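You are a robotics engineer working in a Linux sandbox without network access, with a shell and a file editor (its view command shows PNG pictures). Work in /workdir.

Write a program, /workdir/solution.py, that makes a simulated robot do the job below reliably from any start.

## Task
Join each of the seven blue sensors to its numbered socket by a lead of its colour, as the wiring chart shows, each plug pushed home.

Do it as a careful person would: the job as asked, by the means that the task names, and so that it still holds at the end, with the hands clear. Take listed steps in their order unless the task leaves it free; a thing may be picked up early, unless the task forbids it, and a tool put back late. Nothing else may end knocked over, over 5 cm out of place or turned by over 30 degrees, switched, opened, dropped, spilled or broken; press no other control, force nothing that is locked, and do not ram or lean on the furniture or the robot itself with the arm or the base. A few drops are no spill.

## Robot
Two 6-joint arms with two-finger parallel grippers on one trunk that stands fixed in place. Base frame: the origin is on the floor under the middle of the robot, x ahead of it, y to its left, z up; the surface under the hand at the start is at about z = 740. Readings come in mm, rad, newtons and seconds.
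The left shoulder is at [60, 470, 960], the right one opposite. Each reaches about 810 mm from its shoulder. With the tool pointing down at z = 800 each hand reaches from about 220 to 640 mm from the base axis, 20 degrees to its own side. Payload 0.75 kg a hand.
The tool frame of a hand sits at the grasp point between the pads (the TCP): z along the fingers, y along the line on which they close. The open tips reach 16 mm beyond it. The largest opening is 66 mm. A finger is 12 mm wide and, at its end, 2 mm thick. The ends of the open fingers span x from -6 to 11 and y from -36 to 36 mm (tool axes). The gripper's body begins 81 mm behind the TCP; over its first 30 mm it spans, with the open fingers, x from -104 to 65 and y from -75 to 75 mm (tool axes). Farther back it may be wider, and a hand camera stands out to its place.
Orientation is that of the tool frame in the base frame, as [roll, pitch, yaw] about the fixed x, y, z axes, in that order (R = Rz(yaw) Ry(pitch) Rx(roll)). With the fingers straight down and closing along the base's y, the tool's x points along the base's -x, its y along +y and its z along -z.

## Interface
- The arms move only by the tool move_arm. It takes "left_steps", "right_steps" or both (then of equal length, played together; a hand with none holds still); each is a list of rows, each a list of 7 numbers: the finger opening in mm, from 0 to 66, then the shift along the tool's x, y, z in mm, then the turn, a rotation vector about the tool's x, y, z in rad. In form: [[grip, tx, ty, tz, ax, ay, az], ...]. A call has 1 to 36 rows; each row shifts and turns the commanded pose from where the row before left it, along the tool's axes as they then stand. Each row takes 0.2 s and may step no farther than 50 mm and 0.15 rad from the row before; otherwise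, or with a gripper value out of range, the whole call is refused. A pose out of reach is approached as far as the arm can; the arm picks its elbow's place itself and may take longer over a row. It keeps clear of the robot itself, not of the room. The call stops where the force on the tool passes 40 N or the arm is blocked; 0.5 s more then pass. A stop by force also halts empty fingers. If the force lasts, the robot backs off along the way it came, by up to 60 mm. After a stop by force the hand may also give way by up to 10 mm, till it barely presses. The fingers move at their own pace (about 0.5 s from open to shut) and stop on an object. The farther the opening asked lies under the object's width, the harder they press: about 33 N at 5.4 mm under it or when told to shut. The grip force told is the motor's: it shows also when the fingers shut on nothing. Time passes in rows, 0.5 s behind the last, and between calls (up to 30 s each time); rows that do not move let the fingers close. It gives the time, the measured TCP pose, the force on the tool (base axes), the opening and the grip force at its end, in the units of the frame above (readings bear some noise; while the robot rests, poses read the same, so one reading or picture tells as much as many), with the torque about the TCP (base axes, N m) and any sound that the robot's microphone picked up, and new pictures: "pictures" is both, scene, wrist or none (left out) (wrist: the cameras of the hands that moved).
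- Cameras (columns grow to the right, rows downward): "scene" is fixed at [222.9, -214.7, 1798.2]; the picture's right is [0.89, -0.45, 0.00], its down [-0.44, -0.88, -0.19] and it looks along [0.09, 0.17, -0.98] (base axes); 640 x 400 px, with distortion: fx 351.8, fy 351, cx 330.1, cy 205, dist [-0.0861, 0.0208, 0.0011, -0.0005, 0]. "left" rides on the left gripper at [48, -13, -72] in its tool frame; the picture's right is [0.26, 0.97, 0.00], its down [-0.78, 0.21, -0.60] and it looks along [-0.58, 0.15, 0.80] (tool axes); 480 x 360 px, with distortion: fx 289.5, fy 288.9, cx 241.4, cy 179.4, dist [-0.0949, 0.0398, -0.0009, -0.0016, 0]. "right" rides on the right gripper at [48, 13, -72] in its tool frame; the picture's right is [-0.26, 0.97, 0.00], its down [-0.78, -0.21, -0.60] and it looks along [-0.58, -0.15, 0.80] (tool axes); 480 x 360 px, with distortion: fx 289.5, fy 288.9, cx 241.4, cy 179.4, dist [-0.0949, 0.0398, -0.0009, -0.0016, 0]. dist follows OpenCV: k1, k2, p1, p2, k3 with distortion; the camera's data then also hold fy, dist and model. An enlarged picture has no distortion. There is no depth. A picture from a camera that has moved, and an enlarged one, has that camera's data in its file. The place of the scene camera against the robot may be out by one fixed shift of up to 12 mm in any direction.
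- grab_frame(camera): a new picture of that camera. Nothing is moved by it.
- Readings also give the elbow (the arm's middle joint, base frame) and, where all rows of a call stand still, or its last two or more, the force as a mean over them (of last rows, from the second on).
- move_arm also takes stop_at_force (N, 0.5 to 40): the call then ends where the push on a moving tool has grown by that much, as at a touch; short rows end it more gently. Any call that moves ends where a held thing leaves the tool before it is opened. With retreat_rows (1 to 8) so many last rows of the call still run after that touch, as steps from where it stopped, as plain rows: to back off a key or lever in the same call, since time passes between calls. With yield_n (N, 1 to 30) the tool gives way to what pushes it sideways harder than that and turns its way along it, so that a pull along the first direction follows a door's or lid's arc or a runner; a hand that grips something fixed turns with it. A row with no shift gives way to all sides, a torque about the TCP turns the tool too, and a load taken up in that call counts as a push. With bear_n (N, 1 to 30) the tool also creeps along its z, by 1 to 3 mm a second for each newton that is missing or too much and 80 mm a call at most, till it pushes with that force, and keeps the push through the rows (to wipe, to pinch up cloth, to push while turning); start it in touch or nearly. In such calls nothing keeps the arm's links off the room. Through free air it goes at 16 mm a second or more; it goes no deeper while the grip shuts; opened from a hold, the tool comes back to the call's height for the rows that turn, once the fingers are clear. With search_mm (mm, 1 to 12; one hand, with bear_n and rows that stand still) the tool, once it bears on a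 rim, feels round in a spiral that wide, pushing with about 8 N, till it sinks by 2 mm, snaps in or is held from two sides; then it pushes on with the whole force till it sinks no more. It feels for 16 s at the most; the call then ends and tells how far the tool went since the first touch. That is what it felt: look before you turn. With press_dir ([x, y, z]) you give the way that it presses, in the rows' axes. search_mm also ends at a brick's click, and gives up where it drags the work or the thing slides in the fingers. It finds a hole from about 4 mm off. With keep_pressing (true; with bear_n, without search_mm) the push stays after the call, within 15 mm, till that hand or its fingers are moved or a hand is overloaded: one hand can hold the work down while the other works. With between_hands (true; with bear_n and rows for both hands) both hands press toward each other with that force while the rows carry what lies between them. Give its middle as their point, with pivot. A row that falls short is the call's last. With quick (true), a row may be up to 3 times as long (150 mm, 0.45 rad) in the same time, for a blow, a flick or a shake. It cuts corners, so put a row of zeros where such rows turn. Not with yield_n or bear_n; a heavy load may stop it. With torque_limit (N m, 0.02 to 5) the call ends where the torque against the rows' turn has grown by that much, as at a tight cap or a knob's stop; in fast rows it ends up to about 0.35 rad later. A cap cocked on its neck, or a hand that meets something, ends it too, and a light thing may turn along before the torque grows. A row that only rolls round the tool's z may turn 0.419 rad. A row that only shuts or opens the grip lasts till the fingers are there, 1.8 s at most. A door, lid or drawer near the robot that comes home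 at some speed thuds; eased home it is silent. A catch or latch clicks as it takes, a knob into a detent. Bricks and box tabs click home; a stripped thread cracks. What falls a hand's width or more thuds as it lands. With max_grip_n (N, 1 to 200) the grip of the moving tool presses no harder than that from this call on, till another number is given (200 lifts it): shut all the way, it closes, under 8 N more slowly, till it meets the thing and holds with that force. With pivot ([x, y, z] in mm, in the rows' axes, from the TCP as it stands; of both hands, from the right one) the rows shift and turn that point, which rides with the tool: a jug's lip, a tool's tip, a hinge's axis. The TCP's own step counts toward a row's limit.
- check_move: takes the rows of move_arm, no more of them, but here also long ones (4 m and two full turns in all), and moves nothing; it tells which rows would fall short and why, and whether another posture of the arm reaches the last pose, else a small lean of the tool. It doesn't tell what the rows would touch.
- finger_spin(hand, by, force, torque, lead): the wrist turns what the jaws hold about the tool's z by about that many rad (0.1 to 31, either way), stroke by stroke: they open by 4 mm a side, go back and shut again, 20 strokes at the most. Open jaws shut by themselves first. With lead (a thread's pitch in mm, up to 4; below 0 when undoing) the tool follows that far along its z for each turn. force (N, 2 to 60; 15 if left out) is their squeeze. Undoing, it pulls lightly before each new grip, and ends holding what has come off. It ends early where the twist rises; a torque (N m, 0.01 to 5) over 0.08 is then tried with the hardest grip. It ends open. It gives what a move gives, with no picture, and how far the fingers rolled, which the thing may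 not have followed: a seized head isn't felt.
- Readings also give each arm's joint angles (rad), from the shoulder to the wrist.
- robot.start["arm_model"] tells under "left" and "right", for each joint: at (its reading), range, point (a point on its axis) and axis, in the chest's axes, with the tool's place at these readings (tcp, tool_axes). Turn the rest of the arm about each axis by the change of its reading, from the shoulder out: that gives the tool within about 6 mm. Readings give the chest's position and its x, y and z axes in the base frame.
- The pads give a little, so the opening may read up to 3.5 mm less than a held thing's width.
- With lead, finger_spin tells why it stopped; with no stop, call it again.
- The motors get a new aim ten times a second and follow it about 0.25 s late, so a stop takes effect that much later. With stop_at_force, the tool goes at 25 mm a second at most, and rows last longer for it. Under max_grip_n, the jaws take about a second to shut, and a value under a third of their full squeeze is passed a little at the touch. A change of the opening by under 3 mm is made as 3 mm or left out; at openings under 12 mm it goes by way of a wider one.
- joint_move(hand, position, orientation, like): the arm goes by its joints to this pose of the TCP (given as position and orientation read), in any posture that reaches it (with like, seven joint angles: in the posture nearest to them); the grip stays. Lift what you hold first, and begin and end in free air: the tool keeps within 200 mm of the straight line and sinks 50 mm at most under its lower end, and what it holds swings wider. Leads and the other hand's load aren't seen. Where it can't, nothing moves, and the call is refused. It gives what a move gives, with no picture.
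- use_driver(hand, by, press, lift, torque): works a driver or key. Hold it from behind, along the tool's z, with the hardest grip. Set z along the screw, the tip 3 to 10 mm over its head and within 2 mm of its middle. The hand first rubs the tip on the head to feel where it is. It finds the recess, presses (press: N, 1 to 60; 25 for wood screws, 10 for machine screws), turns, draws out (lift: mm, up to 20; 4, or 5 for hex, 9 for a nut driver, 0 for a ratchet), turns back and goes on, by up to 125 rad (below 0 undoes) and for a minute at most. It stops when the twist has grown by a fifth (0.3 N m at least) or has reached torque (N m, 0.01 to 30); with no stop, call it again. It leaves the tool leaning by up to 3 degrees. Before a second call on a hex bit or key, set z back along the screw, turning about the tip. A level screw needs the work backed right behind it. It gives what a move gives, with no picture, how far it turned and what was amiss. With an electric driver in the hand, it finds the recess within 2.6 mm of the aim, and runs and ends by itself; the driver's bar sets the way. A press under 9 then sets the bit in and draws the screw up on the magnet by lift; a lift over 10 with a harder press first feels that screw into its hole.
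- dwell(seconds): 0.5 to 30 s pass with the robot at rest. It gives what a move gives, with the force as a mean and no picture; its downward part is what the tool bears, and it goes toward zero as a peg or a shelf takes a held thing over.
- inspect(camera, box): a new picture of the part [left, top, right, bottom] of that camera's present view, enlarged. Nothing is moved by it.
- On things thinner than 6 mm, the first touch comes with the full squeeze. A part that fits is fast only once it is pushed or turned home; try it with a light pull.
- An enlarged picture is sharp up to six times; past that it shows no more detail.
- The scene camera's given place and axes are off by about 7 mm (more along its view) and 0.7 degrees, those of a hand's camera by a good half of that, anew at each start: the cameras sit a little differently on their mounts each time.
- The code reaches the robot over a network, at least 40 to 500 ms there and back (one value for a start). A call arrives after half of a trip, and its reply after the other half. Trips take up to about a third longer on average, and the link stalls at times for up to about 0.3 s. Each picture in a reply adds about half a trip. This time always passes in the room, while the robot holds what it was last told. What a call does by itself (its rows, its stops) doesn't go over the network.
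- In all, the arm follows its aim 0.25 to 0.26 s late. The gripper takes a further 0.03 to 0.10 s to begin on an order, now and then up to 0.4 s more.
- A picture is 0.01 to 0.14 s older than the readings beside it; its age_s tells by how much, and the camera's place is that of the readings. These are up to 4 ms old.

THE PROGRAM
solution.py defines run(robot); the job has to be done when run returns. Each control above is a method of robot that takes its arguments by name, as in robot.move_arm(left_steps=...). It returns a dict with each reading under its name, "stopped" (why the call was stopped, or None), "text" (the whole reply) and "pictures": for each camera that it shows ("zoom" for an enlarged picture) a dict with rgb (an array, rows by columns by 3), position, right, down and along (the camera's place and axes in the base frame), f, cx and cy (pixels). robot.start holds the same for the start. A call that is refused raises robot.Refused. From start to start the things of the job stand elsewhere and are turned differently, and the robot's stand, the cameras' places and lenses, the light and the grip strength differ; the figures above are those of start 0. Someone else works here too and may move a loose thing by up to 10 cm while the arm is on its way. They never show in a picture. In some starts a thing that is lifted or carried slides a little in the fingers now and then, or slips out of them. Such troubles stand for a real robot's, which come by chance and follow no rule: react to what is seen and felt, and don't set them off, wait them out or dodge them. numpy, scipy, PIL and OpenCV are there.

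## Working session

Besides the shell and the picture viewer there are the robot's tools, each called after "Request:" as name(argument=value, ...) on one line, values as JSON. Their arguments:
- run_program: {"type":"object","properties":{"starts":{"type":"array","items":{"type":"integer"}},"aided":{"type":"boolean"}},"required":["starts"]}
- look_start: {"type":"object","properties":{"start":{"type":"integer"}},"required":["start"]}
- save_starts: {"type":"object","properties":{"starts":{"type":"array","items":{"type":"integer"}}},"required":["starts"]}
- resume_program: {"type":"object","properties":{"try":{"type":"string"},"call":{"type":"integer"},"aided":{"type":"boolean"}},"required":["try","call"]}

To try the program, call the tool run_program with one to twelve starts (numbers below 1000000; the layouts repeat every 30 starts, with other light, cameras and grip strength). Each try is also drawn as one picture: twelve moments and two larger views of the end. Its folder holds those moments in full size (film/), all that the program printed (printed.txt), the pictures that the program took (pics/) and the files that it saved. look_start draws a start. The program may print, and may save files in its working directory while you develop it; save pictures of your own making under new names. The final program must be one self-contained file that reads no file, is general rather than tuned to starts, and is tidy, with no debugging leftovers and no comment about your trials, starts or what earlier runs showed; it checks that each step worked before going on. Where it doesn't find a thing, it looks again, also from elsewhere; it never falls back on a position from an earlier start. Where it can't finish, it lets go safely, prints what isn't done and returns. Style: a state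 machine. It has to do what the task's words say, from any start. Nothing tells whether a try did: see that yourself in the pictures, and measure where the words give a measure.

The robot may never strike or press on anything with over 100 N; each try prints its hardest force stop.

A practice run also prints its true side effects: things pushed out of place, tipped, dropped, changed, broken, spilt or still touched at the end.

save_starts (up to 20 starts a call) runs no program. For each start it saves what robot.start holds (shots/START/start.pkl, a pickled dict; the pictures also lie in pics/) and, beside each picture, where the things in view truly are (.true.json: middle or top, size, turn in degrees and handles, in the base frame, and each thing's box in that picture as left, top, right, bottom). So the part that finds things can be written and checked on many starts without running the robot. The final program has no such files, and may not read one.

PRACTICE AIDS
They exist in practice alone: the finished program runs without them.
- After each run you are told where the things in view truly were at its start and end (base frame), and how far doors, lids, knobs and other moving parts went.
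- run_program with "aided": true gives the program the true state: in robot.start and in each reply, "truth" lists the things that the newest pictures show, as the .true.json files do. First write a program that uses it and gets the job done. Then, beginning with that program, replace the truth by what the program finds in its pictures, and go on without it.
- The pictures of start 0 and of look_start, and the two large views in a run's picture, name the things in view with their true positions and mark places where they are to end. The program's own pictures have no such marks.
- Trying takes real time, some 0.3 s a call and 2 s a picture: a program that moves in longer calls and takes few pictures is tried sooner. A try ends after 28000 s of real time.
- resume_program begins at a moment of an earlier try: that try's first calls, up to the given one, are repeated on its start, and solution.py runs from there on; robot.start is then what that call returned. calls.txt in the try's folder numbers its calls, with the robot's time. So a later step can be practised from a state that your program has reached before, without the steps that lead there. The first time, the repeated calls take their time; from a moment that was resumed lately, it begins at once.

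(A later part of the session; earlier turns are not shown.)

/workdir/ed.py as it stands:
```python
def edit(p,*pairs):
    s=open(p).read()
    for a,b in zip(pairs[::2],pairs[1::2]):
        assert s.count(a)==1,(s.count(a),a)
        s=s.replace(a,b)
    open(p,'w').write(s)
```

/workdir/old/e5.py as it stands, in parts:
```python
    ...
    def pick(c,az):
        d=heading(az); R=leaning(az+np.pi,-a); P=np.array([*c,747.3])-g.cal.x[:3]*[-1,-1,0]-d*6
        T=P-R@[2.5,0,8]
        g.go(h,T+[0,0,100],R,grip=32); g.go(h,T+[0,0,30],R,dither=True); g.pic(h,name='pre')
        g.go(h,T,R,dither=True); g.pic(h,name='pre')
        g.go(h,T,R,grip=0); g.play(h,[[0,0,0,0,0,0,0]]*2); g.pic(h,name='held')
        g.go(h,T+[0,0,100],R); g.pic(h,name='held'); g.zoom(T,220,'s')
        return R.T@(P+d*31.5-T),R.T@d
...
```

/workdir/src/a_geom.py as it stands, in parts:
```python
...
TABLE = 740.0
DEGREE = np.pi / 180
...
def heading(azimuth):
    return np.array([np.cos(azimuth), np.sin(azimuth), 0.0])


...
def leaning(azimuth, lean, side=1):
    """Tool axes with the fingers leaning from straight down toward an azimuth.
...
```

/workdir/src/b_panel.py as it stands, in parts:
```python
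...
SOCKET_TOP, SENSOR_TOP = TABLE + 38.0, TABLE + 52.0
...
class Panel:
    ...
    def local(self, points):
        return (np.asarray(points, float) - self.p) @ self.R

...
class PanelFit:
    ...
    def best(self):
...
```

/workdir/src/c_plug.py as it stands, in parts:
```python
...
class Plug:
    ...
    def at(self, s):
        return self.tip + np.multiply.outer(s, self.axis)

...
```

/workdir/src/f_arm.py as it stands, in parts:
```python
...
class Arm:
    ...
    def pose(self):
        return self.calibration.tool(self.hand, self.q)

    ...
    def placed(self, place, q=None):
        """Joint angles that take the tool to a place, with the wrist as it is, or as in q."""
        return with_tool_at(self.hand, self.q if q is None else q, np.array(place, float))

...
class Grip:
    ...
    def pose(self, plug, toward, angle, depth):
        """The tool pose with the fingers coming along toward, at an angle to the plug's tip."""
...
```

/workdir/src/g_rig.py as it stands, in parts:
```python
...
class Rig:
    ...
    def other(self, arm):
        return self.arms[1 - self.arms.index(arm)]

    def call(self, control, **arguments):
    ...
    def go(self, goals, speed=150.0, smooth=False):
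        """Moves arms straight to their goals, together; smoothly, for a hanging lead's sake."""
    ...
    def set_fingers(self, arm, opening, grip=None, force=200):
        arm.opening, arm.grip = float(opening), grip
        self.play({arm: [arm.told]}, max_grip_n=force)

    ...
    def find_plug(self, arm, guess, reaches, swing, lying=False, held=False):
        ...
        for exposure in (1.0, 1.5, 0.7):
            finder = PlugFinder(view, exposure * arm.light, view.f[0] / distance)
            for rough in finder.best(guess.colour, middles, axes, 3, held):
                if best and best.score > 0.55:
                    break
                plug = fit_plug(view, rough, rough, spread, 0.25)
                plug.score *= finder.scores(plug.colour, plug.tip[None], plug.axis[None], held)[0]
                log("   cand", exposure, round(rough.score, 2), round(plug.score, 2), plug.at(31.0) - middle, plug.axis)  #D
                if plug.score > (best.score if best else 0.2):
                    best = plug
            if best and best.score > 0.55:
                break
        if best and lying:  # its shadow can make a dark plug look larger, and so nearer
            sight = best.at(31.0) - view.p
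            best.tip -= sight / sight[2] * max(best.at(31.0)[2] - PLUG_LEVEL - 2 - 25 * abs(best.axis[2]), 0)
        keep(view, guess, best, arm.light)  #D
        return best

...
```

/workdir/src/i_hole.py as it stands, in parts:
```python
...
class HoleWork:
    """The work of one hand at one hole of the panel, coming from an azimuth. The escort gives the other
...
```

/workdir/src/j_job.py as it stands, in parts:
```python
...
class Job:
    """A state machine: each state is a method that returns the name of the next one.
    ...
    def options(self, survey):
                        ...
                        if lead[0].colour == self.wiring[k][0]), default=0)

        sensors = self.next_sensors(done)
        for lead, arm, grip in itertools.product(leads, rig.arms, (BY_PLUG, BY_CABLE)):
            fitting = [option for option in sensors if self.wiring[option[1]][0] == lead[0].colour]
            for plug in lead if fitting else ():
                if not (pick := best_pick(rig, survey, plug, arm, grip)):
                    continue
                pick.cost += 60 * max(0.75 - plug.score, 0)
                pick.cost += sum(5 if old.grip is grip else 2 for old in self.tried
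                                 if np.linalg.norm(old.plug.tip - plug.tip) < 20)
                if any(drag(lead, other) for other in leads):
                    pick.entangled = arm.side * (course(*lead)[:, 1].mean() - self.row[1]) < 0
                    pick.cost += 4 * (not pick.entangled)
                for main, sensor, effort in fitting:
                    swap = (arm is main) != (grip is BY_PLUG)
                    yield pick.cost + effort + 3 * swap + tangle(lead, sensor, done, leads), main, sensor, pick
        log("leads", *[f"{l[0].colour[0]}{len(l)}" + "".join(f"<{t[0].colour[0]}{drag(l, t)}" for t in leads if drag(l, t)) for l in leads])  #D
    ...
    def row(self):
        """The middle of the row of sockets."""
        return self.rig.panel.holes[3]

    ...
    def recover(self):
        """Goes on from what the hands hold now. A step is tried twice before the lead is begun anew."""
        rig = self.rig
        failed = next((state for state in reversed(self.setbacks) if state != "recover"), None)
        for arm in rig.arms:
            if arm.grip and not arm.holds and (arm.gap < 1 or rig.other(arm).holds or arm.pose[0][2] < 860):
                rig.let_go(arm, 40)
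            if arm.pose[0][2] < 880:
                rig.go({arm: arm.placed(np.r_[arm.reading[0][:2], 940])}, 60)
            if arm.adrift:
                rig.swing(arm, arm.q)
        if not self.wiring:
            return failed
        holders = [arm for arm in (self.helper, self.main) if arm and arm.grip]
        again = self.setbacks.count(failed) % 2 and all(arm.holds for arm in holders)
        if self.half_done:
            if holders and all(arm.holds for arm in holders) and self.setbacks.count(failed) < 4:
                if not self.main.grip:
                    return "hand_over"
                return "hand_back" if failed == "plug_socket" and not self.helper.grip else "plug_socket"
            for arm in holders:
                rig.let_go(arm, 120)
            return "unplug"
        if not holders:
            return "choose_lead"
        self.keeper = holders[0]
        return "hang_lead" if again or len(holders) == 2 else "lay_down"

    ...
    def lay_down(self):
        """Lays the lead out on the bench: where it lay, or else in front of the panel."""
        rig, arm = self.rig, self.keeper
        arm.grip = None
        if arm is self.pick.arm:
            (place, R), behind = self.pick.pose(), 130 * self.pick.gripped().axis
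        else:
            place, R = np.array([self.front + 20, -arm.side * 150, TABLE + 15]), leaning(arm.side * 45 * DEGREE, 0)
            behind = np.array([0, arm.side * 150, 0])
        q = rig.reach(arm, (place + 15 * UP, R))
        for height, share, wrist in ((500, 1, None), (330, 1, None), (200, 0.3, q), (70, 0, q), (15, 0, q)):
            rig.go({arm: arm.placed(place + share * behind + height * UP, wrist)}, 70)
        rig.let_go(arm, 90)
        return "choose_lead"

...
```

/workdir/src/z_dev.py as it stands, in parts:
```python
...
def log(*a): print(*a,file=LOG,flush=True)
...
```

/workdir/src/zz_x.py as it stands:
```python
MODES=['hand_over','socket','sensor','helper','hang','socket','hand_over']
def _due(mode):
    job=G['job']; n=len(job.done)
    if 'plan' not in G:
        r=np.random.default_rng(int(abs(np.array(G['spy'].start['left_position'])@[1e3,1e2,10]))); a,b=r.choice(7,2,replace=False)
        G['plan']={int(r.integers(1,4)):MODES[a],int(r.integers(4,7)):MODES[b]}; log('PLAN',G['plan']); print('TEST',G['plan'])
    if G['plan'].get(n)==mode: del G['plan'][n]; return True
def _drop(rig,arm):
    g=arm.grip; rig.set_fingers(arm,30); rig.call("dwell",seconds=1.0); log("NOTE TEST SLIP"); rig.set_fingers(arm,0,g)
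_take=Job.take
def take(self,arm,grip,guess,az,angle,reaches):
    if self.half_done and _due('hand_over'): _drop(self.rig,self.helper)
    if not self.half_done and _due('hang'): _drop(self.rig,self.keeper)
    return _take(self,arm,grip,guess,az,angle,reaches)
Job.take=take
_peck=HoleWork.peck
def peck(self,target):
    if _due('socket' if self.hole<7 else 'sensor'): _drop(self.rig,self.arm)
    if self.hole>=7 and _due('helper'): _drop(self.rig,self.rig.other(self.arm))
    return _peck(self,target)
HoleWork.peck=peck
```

```bash
cd /workdir && grep -H PLAN runs/060_*/log.txt | sed 's/runs.060_start//; s/.log.txt//'; grep -l "== lay_down" runs/05[0-9]_*/log.txt runs/04[6-9]_*/log.txt; ls -d runs/05[0-9]_* runs/04[6-9]_* | wc -l; cat src/b_panel.py | sed -n 1,75p; cat src/d_survey.py
```

```text
212:PLAN {3: 'hand_over', 5: 'hand_over'}
213:PLAN {2: 'helper', 6: 'hand_over'}
215:PLAN {1: 'hang', 4: 'socket'}
216:PLAN {2: 'hand_over', 5: 'helper'}
218:PLAN {2: 'helper', 6: 'socket'}
219:PLAN {1: 'hand_over', 5: 'hang'}
221:PLAN {3: 'hand_over', 6: 'hand_over'}
222:PLAN {3: 'socket', 6: 'helper'}
225:PLAN {3: 'helper', 6: 'hand_over'}
226:PLAN {2: 'socket', 5: 'hand_over'}
runs/058_start1025/log.txt
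runs/058_start1027/log.txt
runs/058_start1030/log.txt
runs/048_start87/log.txt
runs/048_start96/log.txt
64


# ---------------------------------------------------------------- the panel

PITCH, ROW_GAP = 44.0, 115.0
SOCKET_TOP, SENSOR_TOP = TABLE + 38.0, TABLE + 52.0
# Holes 0-6 are the sockets and 7-13 the sensors, each from left to right, about the panel's middle.
HOLES = np.array([[(r - 0.5) * ROW_GAP, (3 - k) * PITCH, (SOCKET_TOP, SENSOR_TOP)[r]]
                  for r in (0, 1) for k in range(7)])


class Panel:
    def __init__(self, middle, yaw):
        self.p, self.R, self.yaw = np.array([middle[0], middle[1], 0.0]), rot(2, yaw), yaw
        self.holes = self.world(HOLES)

    def world(self, points):
        return np.asarray(points, float) @ self.R.T + self.p

    def local(self, points):
        return (np.asarray(points, float) - self.p) @ self.R

    def distance(self, points):
        points = self.local(points)
        return np.minimum(box_distance(points, (-90, -158, 0), (-38, 158, SOCKET_TOP)),
                          box_distance(points, (25, -152, 0), (77, 152, SENSOR_TOP)))


def spot_panel(view):
    """The panel's rough place, from its row of blue sensors, or None."""
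    r, g, b = np.moveaxis(cv2.blur(view.rgb, (2, 2)).astype(np.float32), -1, 0)
    blue = ramp((b - r) / (b + r + 10), 0.25, 0.45) * (b > 1.25 * g)
    sensors = HOLES[7:, None]
    on = (sensors + [[10, -10, 0], [10, 10, 0], [-7, -10, 0], [-7, 10, 0]]).reshape(-1, 3)
    off = np.vstack([sensors[:, 0] + [-23, 0, 0], sensors[:, 0] + [42, 0, 0], HOLES[:7]])
    ends = sensors[[0, 6]] + [[[10, 44, 0]], [[10, -44, 0]]]
    best = 0.45, None
    middles = lattice(np.array([480.0, 0, 0]), np.eye(3)[:2], (180, 300), (5, 5))
    for yaw in np.radians([0, -6, 6, -12, 12]):
        def share(points):
            return view.sample(middles[:, None] + points.reshape(-1, 3) @ rot(2, yaw).T, blue).mean(1)

        scores = share(on) - share(off) - 0.1 * share(ends)
        if scores.max() > best[0]:
            best = scores.max(), Panel(middles[scores.argmax()], yaw)
    return best[1]


def fit_pose(view, spread, points, pixels, normals=None, noise=0.3, start=None):
    """Robust correction of a camera's pose from image points (or edge points with their
    normals), under a prior covariance. Returns it with its covariance and the residuals."""
    prior, pose = np.linalg.inv(spread), (view.p, view.R)
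    d = np.zeros(6) if start is None else start.copy()
    steps = np.diag([0.01] * 3 + [1e-5] * 3)

    def residual(x):
        r = view.project(points, nudged(pose, x)) - pixels
        return r.ravel() if normals is None else (r * normals).sum(1)

    for round_ in range(8):
        r = residual(d)
        J = np.stack([(residual(d + s) - r) / s.sum() for s in steps], 1)
        scale = max(2.5 * noise, np.median(abs(r)) * (3 if round_ < 5 else 0))
        w = 1 / (1 + (r / scale) ** 2) ** 2 / noise ** 2
        H = prior + J.T @ (J * w[:, None])
        d -= np.linalg.solve(H, prior @ d + J.T @ (w * r))
    return d, np.linalg.inv(H), residual(d)


# The white labels by the holes: row, two opposite corners about the hole, and the way they face.
LABELS = ((0, (-27.95, -10.0, 0.0), (-12.95, 10.0, 0.0), UP),
          (1, (-30.5, -17.15, 0.0), (-15.5, 17.15, 0.0), UP),
          (1, (-34.35, -16.1, -21.0), (-34.35, 16.1, -5.9), np.array([-1.0, 0.0, 0.0])))
RIM_RADIUS = 4.8



# ---------------------------------------------------------------- the leads on the bench

CABLE_LENGTH = 370.0


def stitch(views, points):
    """The colours that a set of pictures shows at these points, and where they show any."""
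    margin, colours = np.zeros(points.shape[:-1]), np.zeros(points.shape, np.uint8)
    for view in views:
        pixels = view.project(points)
        inward = np.minimum(pixels, view.size - 1 - pixels).min(-1)
        better = inward > margin
        if better.any():
            colours[better], margin[better] = sample(view.rgb, pixels[better]), inward[better]
    return colours, margin > 0


def course(*plugs):
    """Points 1 mm apart along these plugs and the cables traced from them."""
    ways = [np.vstack([plug.at(np.arange(0.0, PLUG_END, 5))[:, :2], plug.cable]) for plug in plugs]
    return np.vstack([ndimage.zoom(way, (5, 1), order=1) for way in ways])


class Survey:
    """A plan of the bench at 1 px/mm (columns along x, rows along y) from pictures taken at one
    place, and the plugs that lie on it. It serves as a view itself."""

    def __init__(self, views, low, high):
        self.p, self.low = views[0].p, np.array(low, float)
        x, y = np.meshgrid(np.arange(low[0], high[0]), np.arange(low[1], high[1]))
        points = np.dstack([x, y, np.full(x.shape, PLUG_LEVEL)])
        self.rgb, self.seen = stitch(views, points)
        self.size = np.array(x.shape[::-1])
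        if self.seen.mean() < 0.01:
            raise Setback("the bench isn't in view")
        light = np.median(self.rgb[self.seen], axis=0)
        self.rgb[~self.seen] = light
        shade = ndimage.percentile_filter(cv2.cvtColor(self.rgb, cv2.COLOR_RGB2GRAY)[::4, ::4], 75, 21)
        shade = cv2.resize(shade.astype(np.float32) + 1, self.size.tolist())
        self.finder = PlugFinder(self, light, 1.0, shade / np.median(shade[self.seen]))
        maps, disc = self.finder.maps, cv2.getStructuringElement(cv2.MORPH_ELLIPSE, (5, 5))
        maps["black"] = cv2.morphologyEx(maps["black"], cv2.MORPH_CLOSE, disc)  # fills in highlights
        self.plugs = self.find_plugs(points)

    inside = View.inside

    def project(self, points):
        d = np.asarray(points) - self.p
        return self.p[:2] - self.low + d[..., :2] * (PLUG_LEVEL - self.p[2]) / d[..., 2:]

    def share(self, colour, points):
        return sample(self.finder.maps[colour], points[..., :2] - self.low)

    def find_plugs(self, points):
        found, axes = [], [heading(a) for a in np.arange(36) * np.pi / 18]
        for colour in COLOURS:
            solid = cv2.blur(self.finder.maps[colour], (9, 9))[::3, ::3] > 0.7
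            for rough in self.finder.best(colour, points[::3, ::3][solid], axes, 30):
                near = lattice(rough.at(31.0), np.eye(3)[:2], (4, 4), (1, 1))
                found += self.finder.best(colour, near, [rot(2, a) @ rough.axis for a in np.linspace(-0.2, 0.2, 7)])
        plugs = []
        for plug in sorted(found, key=lambda p: -p.score):
            taken = (np.linalg.norm(p.at(np.arange(5.0, 50, 5)) - plug.at(25.0), axis=1).min() < 10 for p in plugs)
            if plug.score < 0.33 or any(taken):
                continue
            plug.cable = self.trace(plug)
            across = unit(np.gradient(plug.cable, axis=0))[:, ::-1] * [7, -7]
            beside = np.minimum(*(self.share(plug.colour, plug.cable + s * across) for s in (-1, 1)))
            if (self.share(plug.colour, plug.cable) - beside)[:30].mean() > 1.15 - plug.score:
                plugs.append(plug)
        return plugs

    def leads(self, plugs):
        """These plugs, grouped by the cables that join them."""
        def apart(a, b):
            return np.linalg.norm(a.cable[-14:] - b.at(PLUG_END)[:2], axis=1).min()

        pairs = sorted(((min(apart(a, b), apart(b, a)), a, b) for a, b in itertools.combinations(plugs, 2)
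                        if a.colour == b.colour), key=lambda pair: pair[0])
        leads, single = [], list(plugs)
        for gap, a, b in pairs:
            if gap < 25 and a in single and b in single:
                leads.append((a, b))
                single = [plug for plug in single if plug not in (a, b)]
        return leads + [(plug,) for plug in single if plug.score > 0.55 or not leads]

    def drag(self, lead, other):
        """How hard lifting a lead would drag at another: 0 if they lie apart, else 1 and 2 more for
        each place where the other lies across it."""
        def along(way):
            apart = np.linalg.norm(way[:, None] - course(*other), axis=2).min(1)
            covered = (apart < 4) & (self.share(colour, way) > 0.6) & (colour != lead[0].colour)
            covered[:12] &= colour != "black"
            return int(apart.min() < 8) + 2 * ndimage.label(ndimage.binary_closing(covered, np.ones(5)))[1]

        colour = other[0].colour
        return 0 if other is lead else max(along(course(plug)) for plug in lead)

    def strands(self, plug):
        """Points along all plugs and cables but this plug and the start of its cable."""
        ways = [np.vstack([other.at(np.arange(0.0, PLUG_END, 5))[:, :2], other.cable[:50]])
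                for other in self.plugs if other is not plug and other.score > 0.5]
        return np.vstack(ways + [plug.cable[14:]])

    def trace(self, plug):
        """Points 5 mm apart along the cable that leaves a plug (a beam search on its colour)."""
        ridge = self.finder.maps[plug.colour]
        ridge = cv2.GaussianBlur(ridge, (0, 0), 1.0) - 0.5 * cv2.blur(ridge, (11, 11))
        paths = plug.at(PLUG_END)[None, None, :2]
        angles, scores = np.array([np.arctan2(plug.axis[1], plug.axis[0])]), np.zeros(1)
        bends = np.linspace(-0.5, 0.5, 11)
        for _ in range(int(CABLE_LENGTH / 5)):
            new = (angles[:, None] + bends).ravel()
            before = np.repeat(np.arange(len(angles)), len(bends))
            ends = paths[before, -1] + 5 * np.stack([np.cos(new), np.sin(new)], 1)
            gain = np.minimum(sample(ridge, ends - self.low), 0.5) - 2.0 * np.tile(bends, len(angles)) ** 2
            if paths.shape[1] > 8:
                gain -= 0.5 * (np.linalg.norm(paths[before, :-6] - ends[:, None], axis=2).min(1) < 3)
            order = np.argsort(-(scores[before] + gain))
            cells = np.c_[np.round(ends / 1.5), np.round(new / 0.15)][order]
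            keep = order[np.sort(np.unique(cells, axis=0, return_index=True)[1])[:120]]
            paths = np.concatenate([paths[before[keep]], ends[keep, None]], 1)
            angles, scores = new[keep], (scores[before] + gain)[keep]
        return paths[0]
```

```bash
cd /workdir && cp -r src old/src060 && python3 - <<'E'
from ed import edit
edit('src/g_rig.py','''                if plug.score > (best.score if best else 0.2):
''','''                standing = not (lying or held) and plug.tip[2] < SENSOR_TOP + 50  # in the panel, not hanging
                if plug.score > (best.score if best else 0.2) and not standing:
''')
edit('src/j_job.py','''            if arm.pose[0][2] < 880:
                rig.go({arm: arm.placed(np.r_[arm.reading[0][:2], 940])}, 60)
''','''            if arm.pose[0][2] < 880:
                if self.setbacks[-1] == "recover":  # caught under a lead: try another way out
                    rig.go({arm: arm.placed(arm.reading[0] + 50 * heading(2.4 * len(self.setbacks)))}, 40)
                rig.go({arm: arm.placed(np.r_[arm.reading[0][:2], 940])}, 60)
''','''        """Lays the lead out on the bench: where it lay, or else in front of the panel."""''',
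'''        """Lays the lead out on the bench: where it lay, or else beside the panel."""''',
'''            place, R = np.array([self.front + 20, -arm.side * 150, TABLE + 15]), leaning(arm.side * 45 * DEGREE, 0)
            behind = np.array([0, arm.side * 150, 0])
''','''            place = np.array([min(self.row[0] + 140, 540), self.row[1] - arm.side * 300, TABLE + 15])
            R, behind = leaning(arm.side * 20 * DEGREE, 0), np.array([-150, 0, 0])
''','''                pick.cost += 60 * max(0.75 - plug.score, 0)
''','''                pick.cost += 60 * max(0.75 - plug.score, 0) + 40 * rig.panel.covers(plug.at(grip.place))
''')
edit('src/b_panel.py','''    def distance(self, points):
''','''    def covers(self, point):
        return (abs(self.local(point)[:2]) < [80, 158]).all()

    def distance(self, points):
''')
E
grep -n "def heading" -A3 src/a_geom.py; for r in 058_start1025 058_start1027 058_start1030 048_start87 048_start96; do echo $r; ./ev $r | grep -B6 -A6 "== lay_down" | cut -c1-150; done
```

```text
40:def heading(azimuth):
41-    return np.array([np.cos(azimuth), np.sin(azimuth), 0.0])
42-
43-
058_start1025
shut right 13.3 [29.2 3.2 22.1] [-0.84 0.00 -0.54]
== plug_sensor t469#258
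shut right 13.3 [17.2 -2.5 17.9] [-0.83 0.01 -0.56]
shut right 13.1 [28.0 -0.13 21.4] [-0.84 -0.00 -0.55]
SETBACK the right hand doesn't hold the lead | l [355.0 126.0 974.0] 2.6 r [493.0 -27.0 823.0] 0.0    p071
== recover t570#344
== lay_down t575#347
== choose_lead t600#355
leads y1 o2<y15<y9<y15<y15 y1<o3<y3<y3<y3 b2<b1 y2<o9<y3<y3<y3 y1<o15<y3<y3<y3 y1<o9<y3<y3<y3 b2<b1
survey 56.0 s072 y0.90 y0.83 o0.82 b0.82 b0.81 o0.72 y0.67 b0.63 y0.60 y0.48 y0.45 b0.41 b0.41 y0.41 y0.40 y0.39 y0.37 o0.37
CHOSE 1 right 56.0 4.0 E left 66.0 yellow [289.1 -15.4 747.2] [80.0 0.00 0.00]
== pick_up t613#366
SETBACK the arm was stopped  | l [329.0 36.0 787.0] 20.7 r [-129.0 -253.0 1085.0] 28.1    p075
058_start1027
== recover t1452#748
== hang_lead t1452#748
== take_hanging t1470#749
take 0.0 [0.82 0.57 0.00]
SETBACK the hanging plug isn't seen at rest | l [262.0 2.0 1272.0] 3.1 r [320.0 -79.0 956.0] 44.1    p175
== recover t1537#776
== lay_down t1537#776
== choose_lead t1567#784
leads b2<b1 b2<b1 y2 y1
survey 7.8 s176 y0.90 y0.87 b0.79 b0.75 y0.67 y0.67 y0.61 b0.59 y0.58 y0.57 o0.57 y0.53 o0.51 y0.51 o0.48 o0.47 y0.46 b0.42 y0.40 b0.40 b0.39 b0.38 b0
CHOSE 5 right 7.8 3.8 E left 31.0 black [590.5 141.6 747.2] [55.0 15.0 0.00]
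== pick_up t1581#795
shut left 12.9 [24.1 2.8 28.5] [-0.82 -0.01 -0.57]
058_start1030
== recover t1791#827
== hang_lead t1791#827
== take_hanging t1800#828
take 0.0 [0.00 -1.00 0.00]
SETBACK the hanging plug isn't seen at rest | l [299.0 144.0 975.0] 44.1 r [332.0 -1.00 1269.0] 13.3    p172
== recover t1813#841
== lay_down t1813#841
== choose_lead t1851#850
leads y1<y1<y1<y1 y1<y1<y1<y1<o1 o1<y1<o1 y1<y1<y1<y1<y1<o1 y1<y1<y1<o1<y1<o1 y1<y1 o1<y1<o1<y1<y1
survey 13.2 s173 y0.95 b0.62 b0.57 b0.57 y0.56 o0.55 y0.55 y0.53 y0.53 o0.51 y0.50 y0.50 b0.49 y0.48 y0.47 b0.47 y0.47 b0.45 b0.44 o0.44 b0.44 b0.43 b
CHOSE 6 right 13.2 12.2 E right 31.0 yellow [477.9 -433.6 747.2] [55.0 15.0 0.00]
== pick_up t1867#860
SETBACK the plug isn't where it lay | l [-154.0 233.0 1086.0] 44.1 r [450.0 -407.0 801.0] 44.5    p176
048_start87
== recover t1229#596
== hang_lead t1229#596
== take_hanging t1247#597
take 0.0 [0.00 -1.00 0.00]
SETBACK the hanging plug isn't seen at rest | l [415.0 -1.00 978.0] 44.2 r [365.0 -3.0 1273.0] 13.3    p130
== recover t1342#622
== lay_down t1342#622
== choose_lead t1381#630
leads b1 y2
survey 0.6 s131 y0.78 b0.78 o0.52 y0.45 y0.43 y0.41 b0.39
CHOSE 5 right 0.6 right 31.0 black [420.7 -205.1 747.2] [55.0 0.00 0.00]
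== pick_up t1398#640
shut right 13.3 [28.8 1.14 28.8] [-0.82 -0.01 -0.57]
048_start96
== recover t266#136
== hang_lead t266#136
== take_hanging t272#137
take 0.0 [0.82 0.57 0.00]
SETBACK the right hand doesn't hold the lead | l [261.0 1.00 1271.0] 2.5 r [304.0 0.00 941.0] 0.0    p044
== recover t316#164
== lay_down t319#166
== choose_lead t343#174
leads o2 y1 o2 y2 b2 y2 b2
survey 0.0 s045 y0.94 y0.89 y0.88 o0.84 y0.83 b0.82 o0.82 y0.82 b0.82 o0.81 b0.80 b0.79 o0.68 b0.50
CHOSE 2 right 0.0 left 66.0 orange [404.0 98.6 747.2] [80.0 0.00 0.00]
== pick_up t354#186
shut left 3.0 [-63.1 -0.92 20.5] [0.99 0.01 -0.17]
```

```bash
cd /workdir && cat > old/zz_slip.py <<'E'
MODES=['hand_over','socket','sensor','carry','hang','sensor','hang']
def _due(mode):
    job=G['job']; n=len(job.done)
    if 'plan' not in G:
        r=np.random.default_rng(int(abs(np.array(G['spy'].start['left_position'])@[1e3,1e2,10]))); a,b=r.choice(7,2,replace=False)
        G['plan']={int(r.integers(1,4)):MODES[a],int(r.integers(4,7)):MODES[b]}; log('PLAN',G['plan']); print('TEST',G['plan'])
    if G['plan'].get(n)==mode: del G['plan'][n]; return True
def _drop(rig,arm,back=0):
    g=arm.grip; rig.set_fingers(arm,50 if back else 30); rig.call("dwell",seconds=1.0)
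    if back:
        p,R=arm.reading; q=arm.q.copy(); rig.go({arm:arm.placed(p-back*R[:,2])},400); rig.call("dwell",seconds=1.0); rig.go({arm:q},200)
    log("NOTE TEST SLIP"); rig.set_fingers(arm,0,g)
_take=Job.take
def take(self,arm,grip,guess,az,angle,reaches):
    if self.half_done and _due('hand_over'): _drop(self.rig,self.helper,70)
    if not self.half_done and _due('hang'): _drop(self.rig,self.keeper,60)
    return _take(self,arm,grip,guess,az,angle,reaches)
Job.take=take
_peck=HoleWork.peck
def peck(self,target):
    if _due('socket' if self.hole<7 else 'sensor'): _drop(self.rig,self.arm)
    if self.hole>=7 and _due('helper'): _drop(self.rig,self.rig.other(self.arm))
    return _peck(self,target)
HoleWork.peck=peck
_hang=Job.hang_lead
def hang_lead(self):
    k=self.keeper
    if k.reading[0][2]<1000 and not self.rig.other(k).grip and _due('carry'):
        x,y,z=k.reading[0]; self.rig.go({k:k.placed([np.clip(x,300,560),y,1040])},120); _drop(self.rig,k)
    return _hang(self)
Job.hang_lead=hang_lead
E
cp old/zz_slip.py src/zz_x.py && ./mk 0 && python3 -c "import solution"
```

```text
2135 solution.py
```

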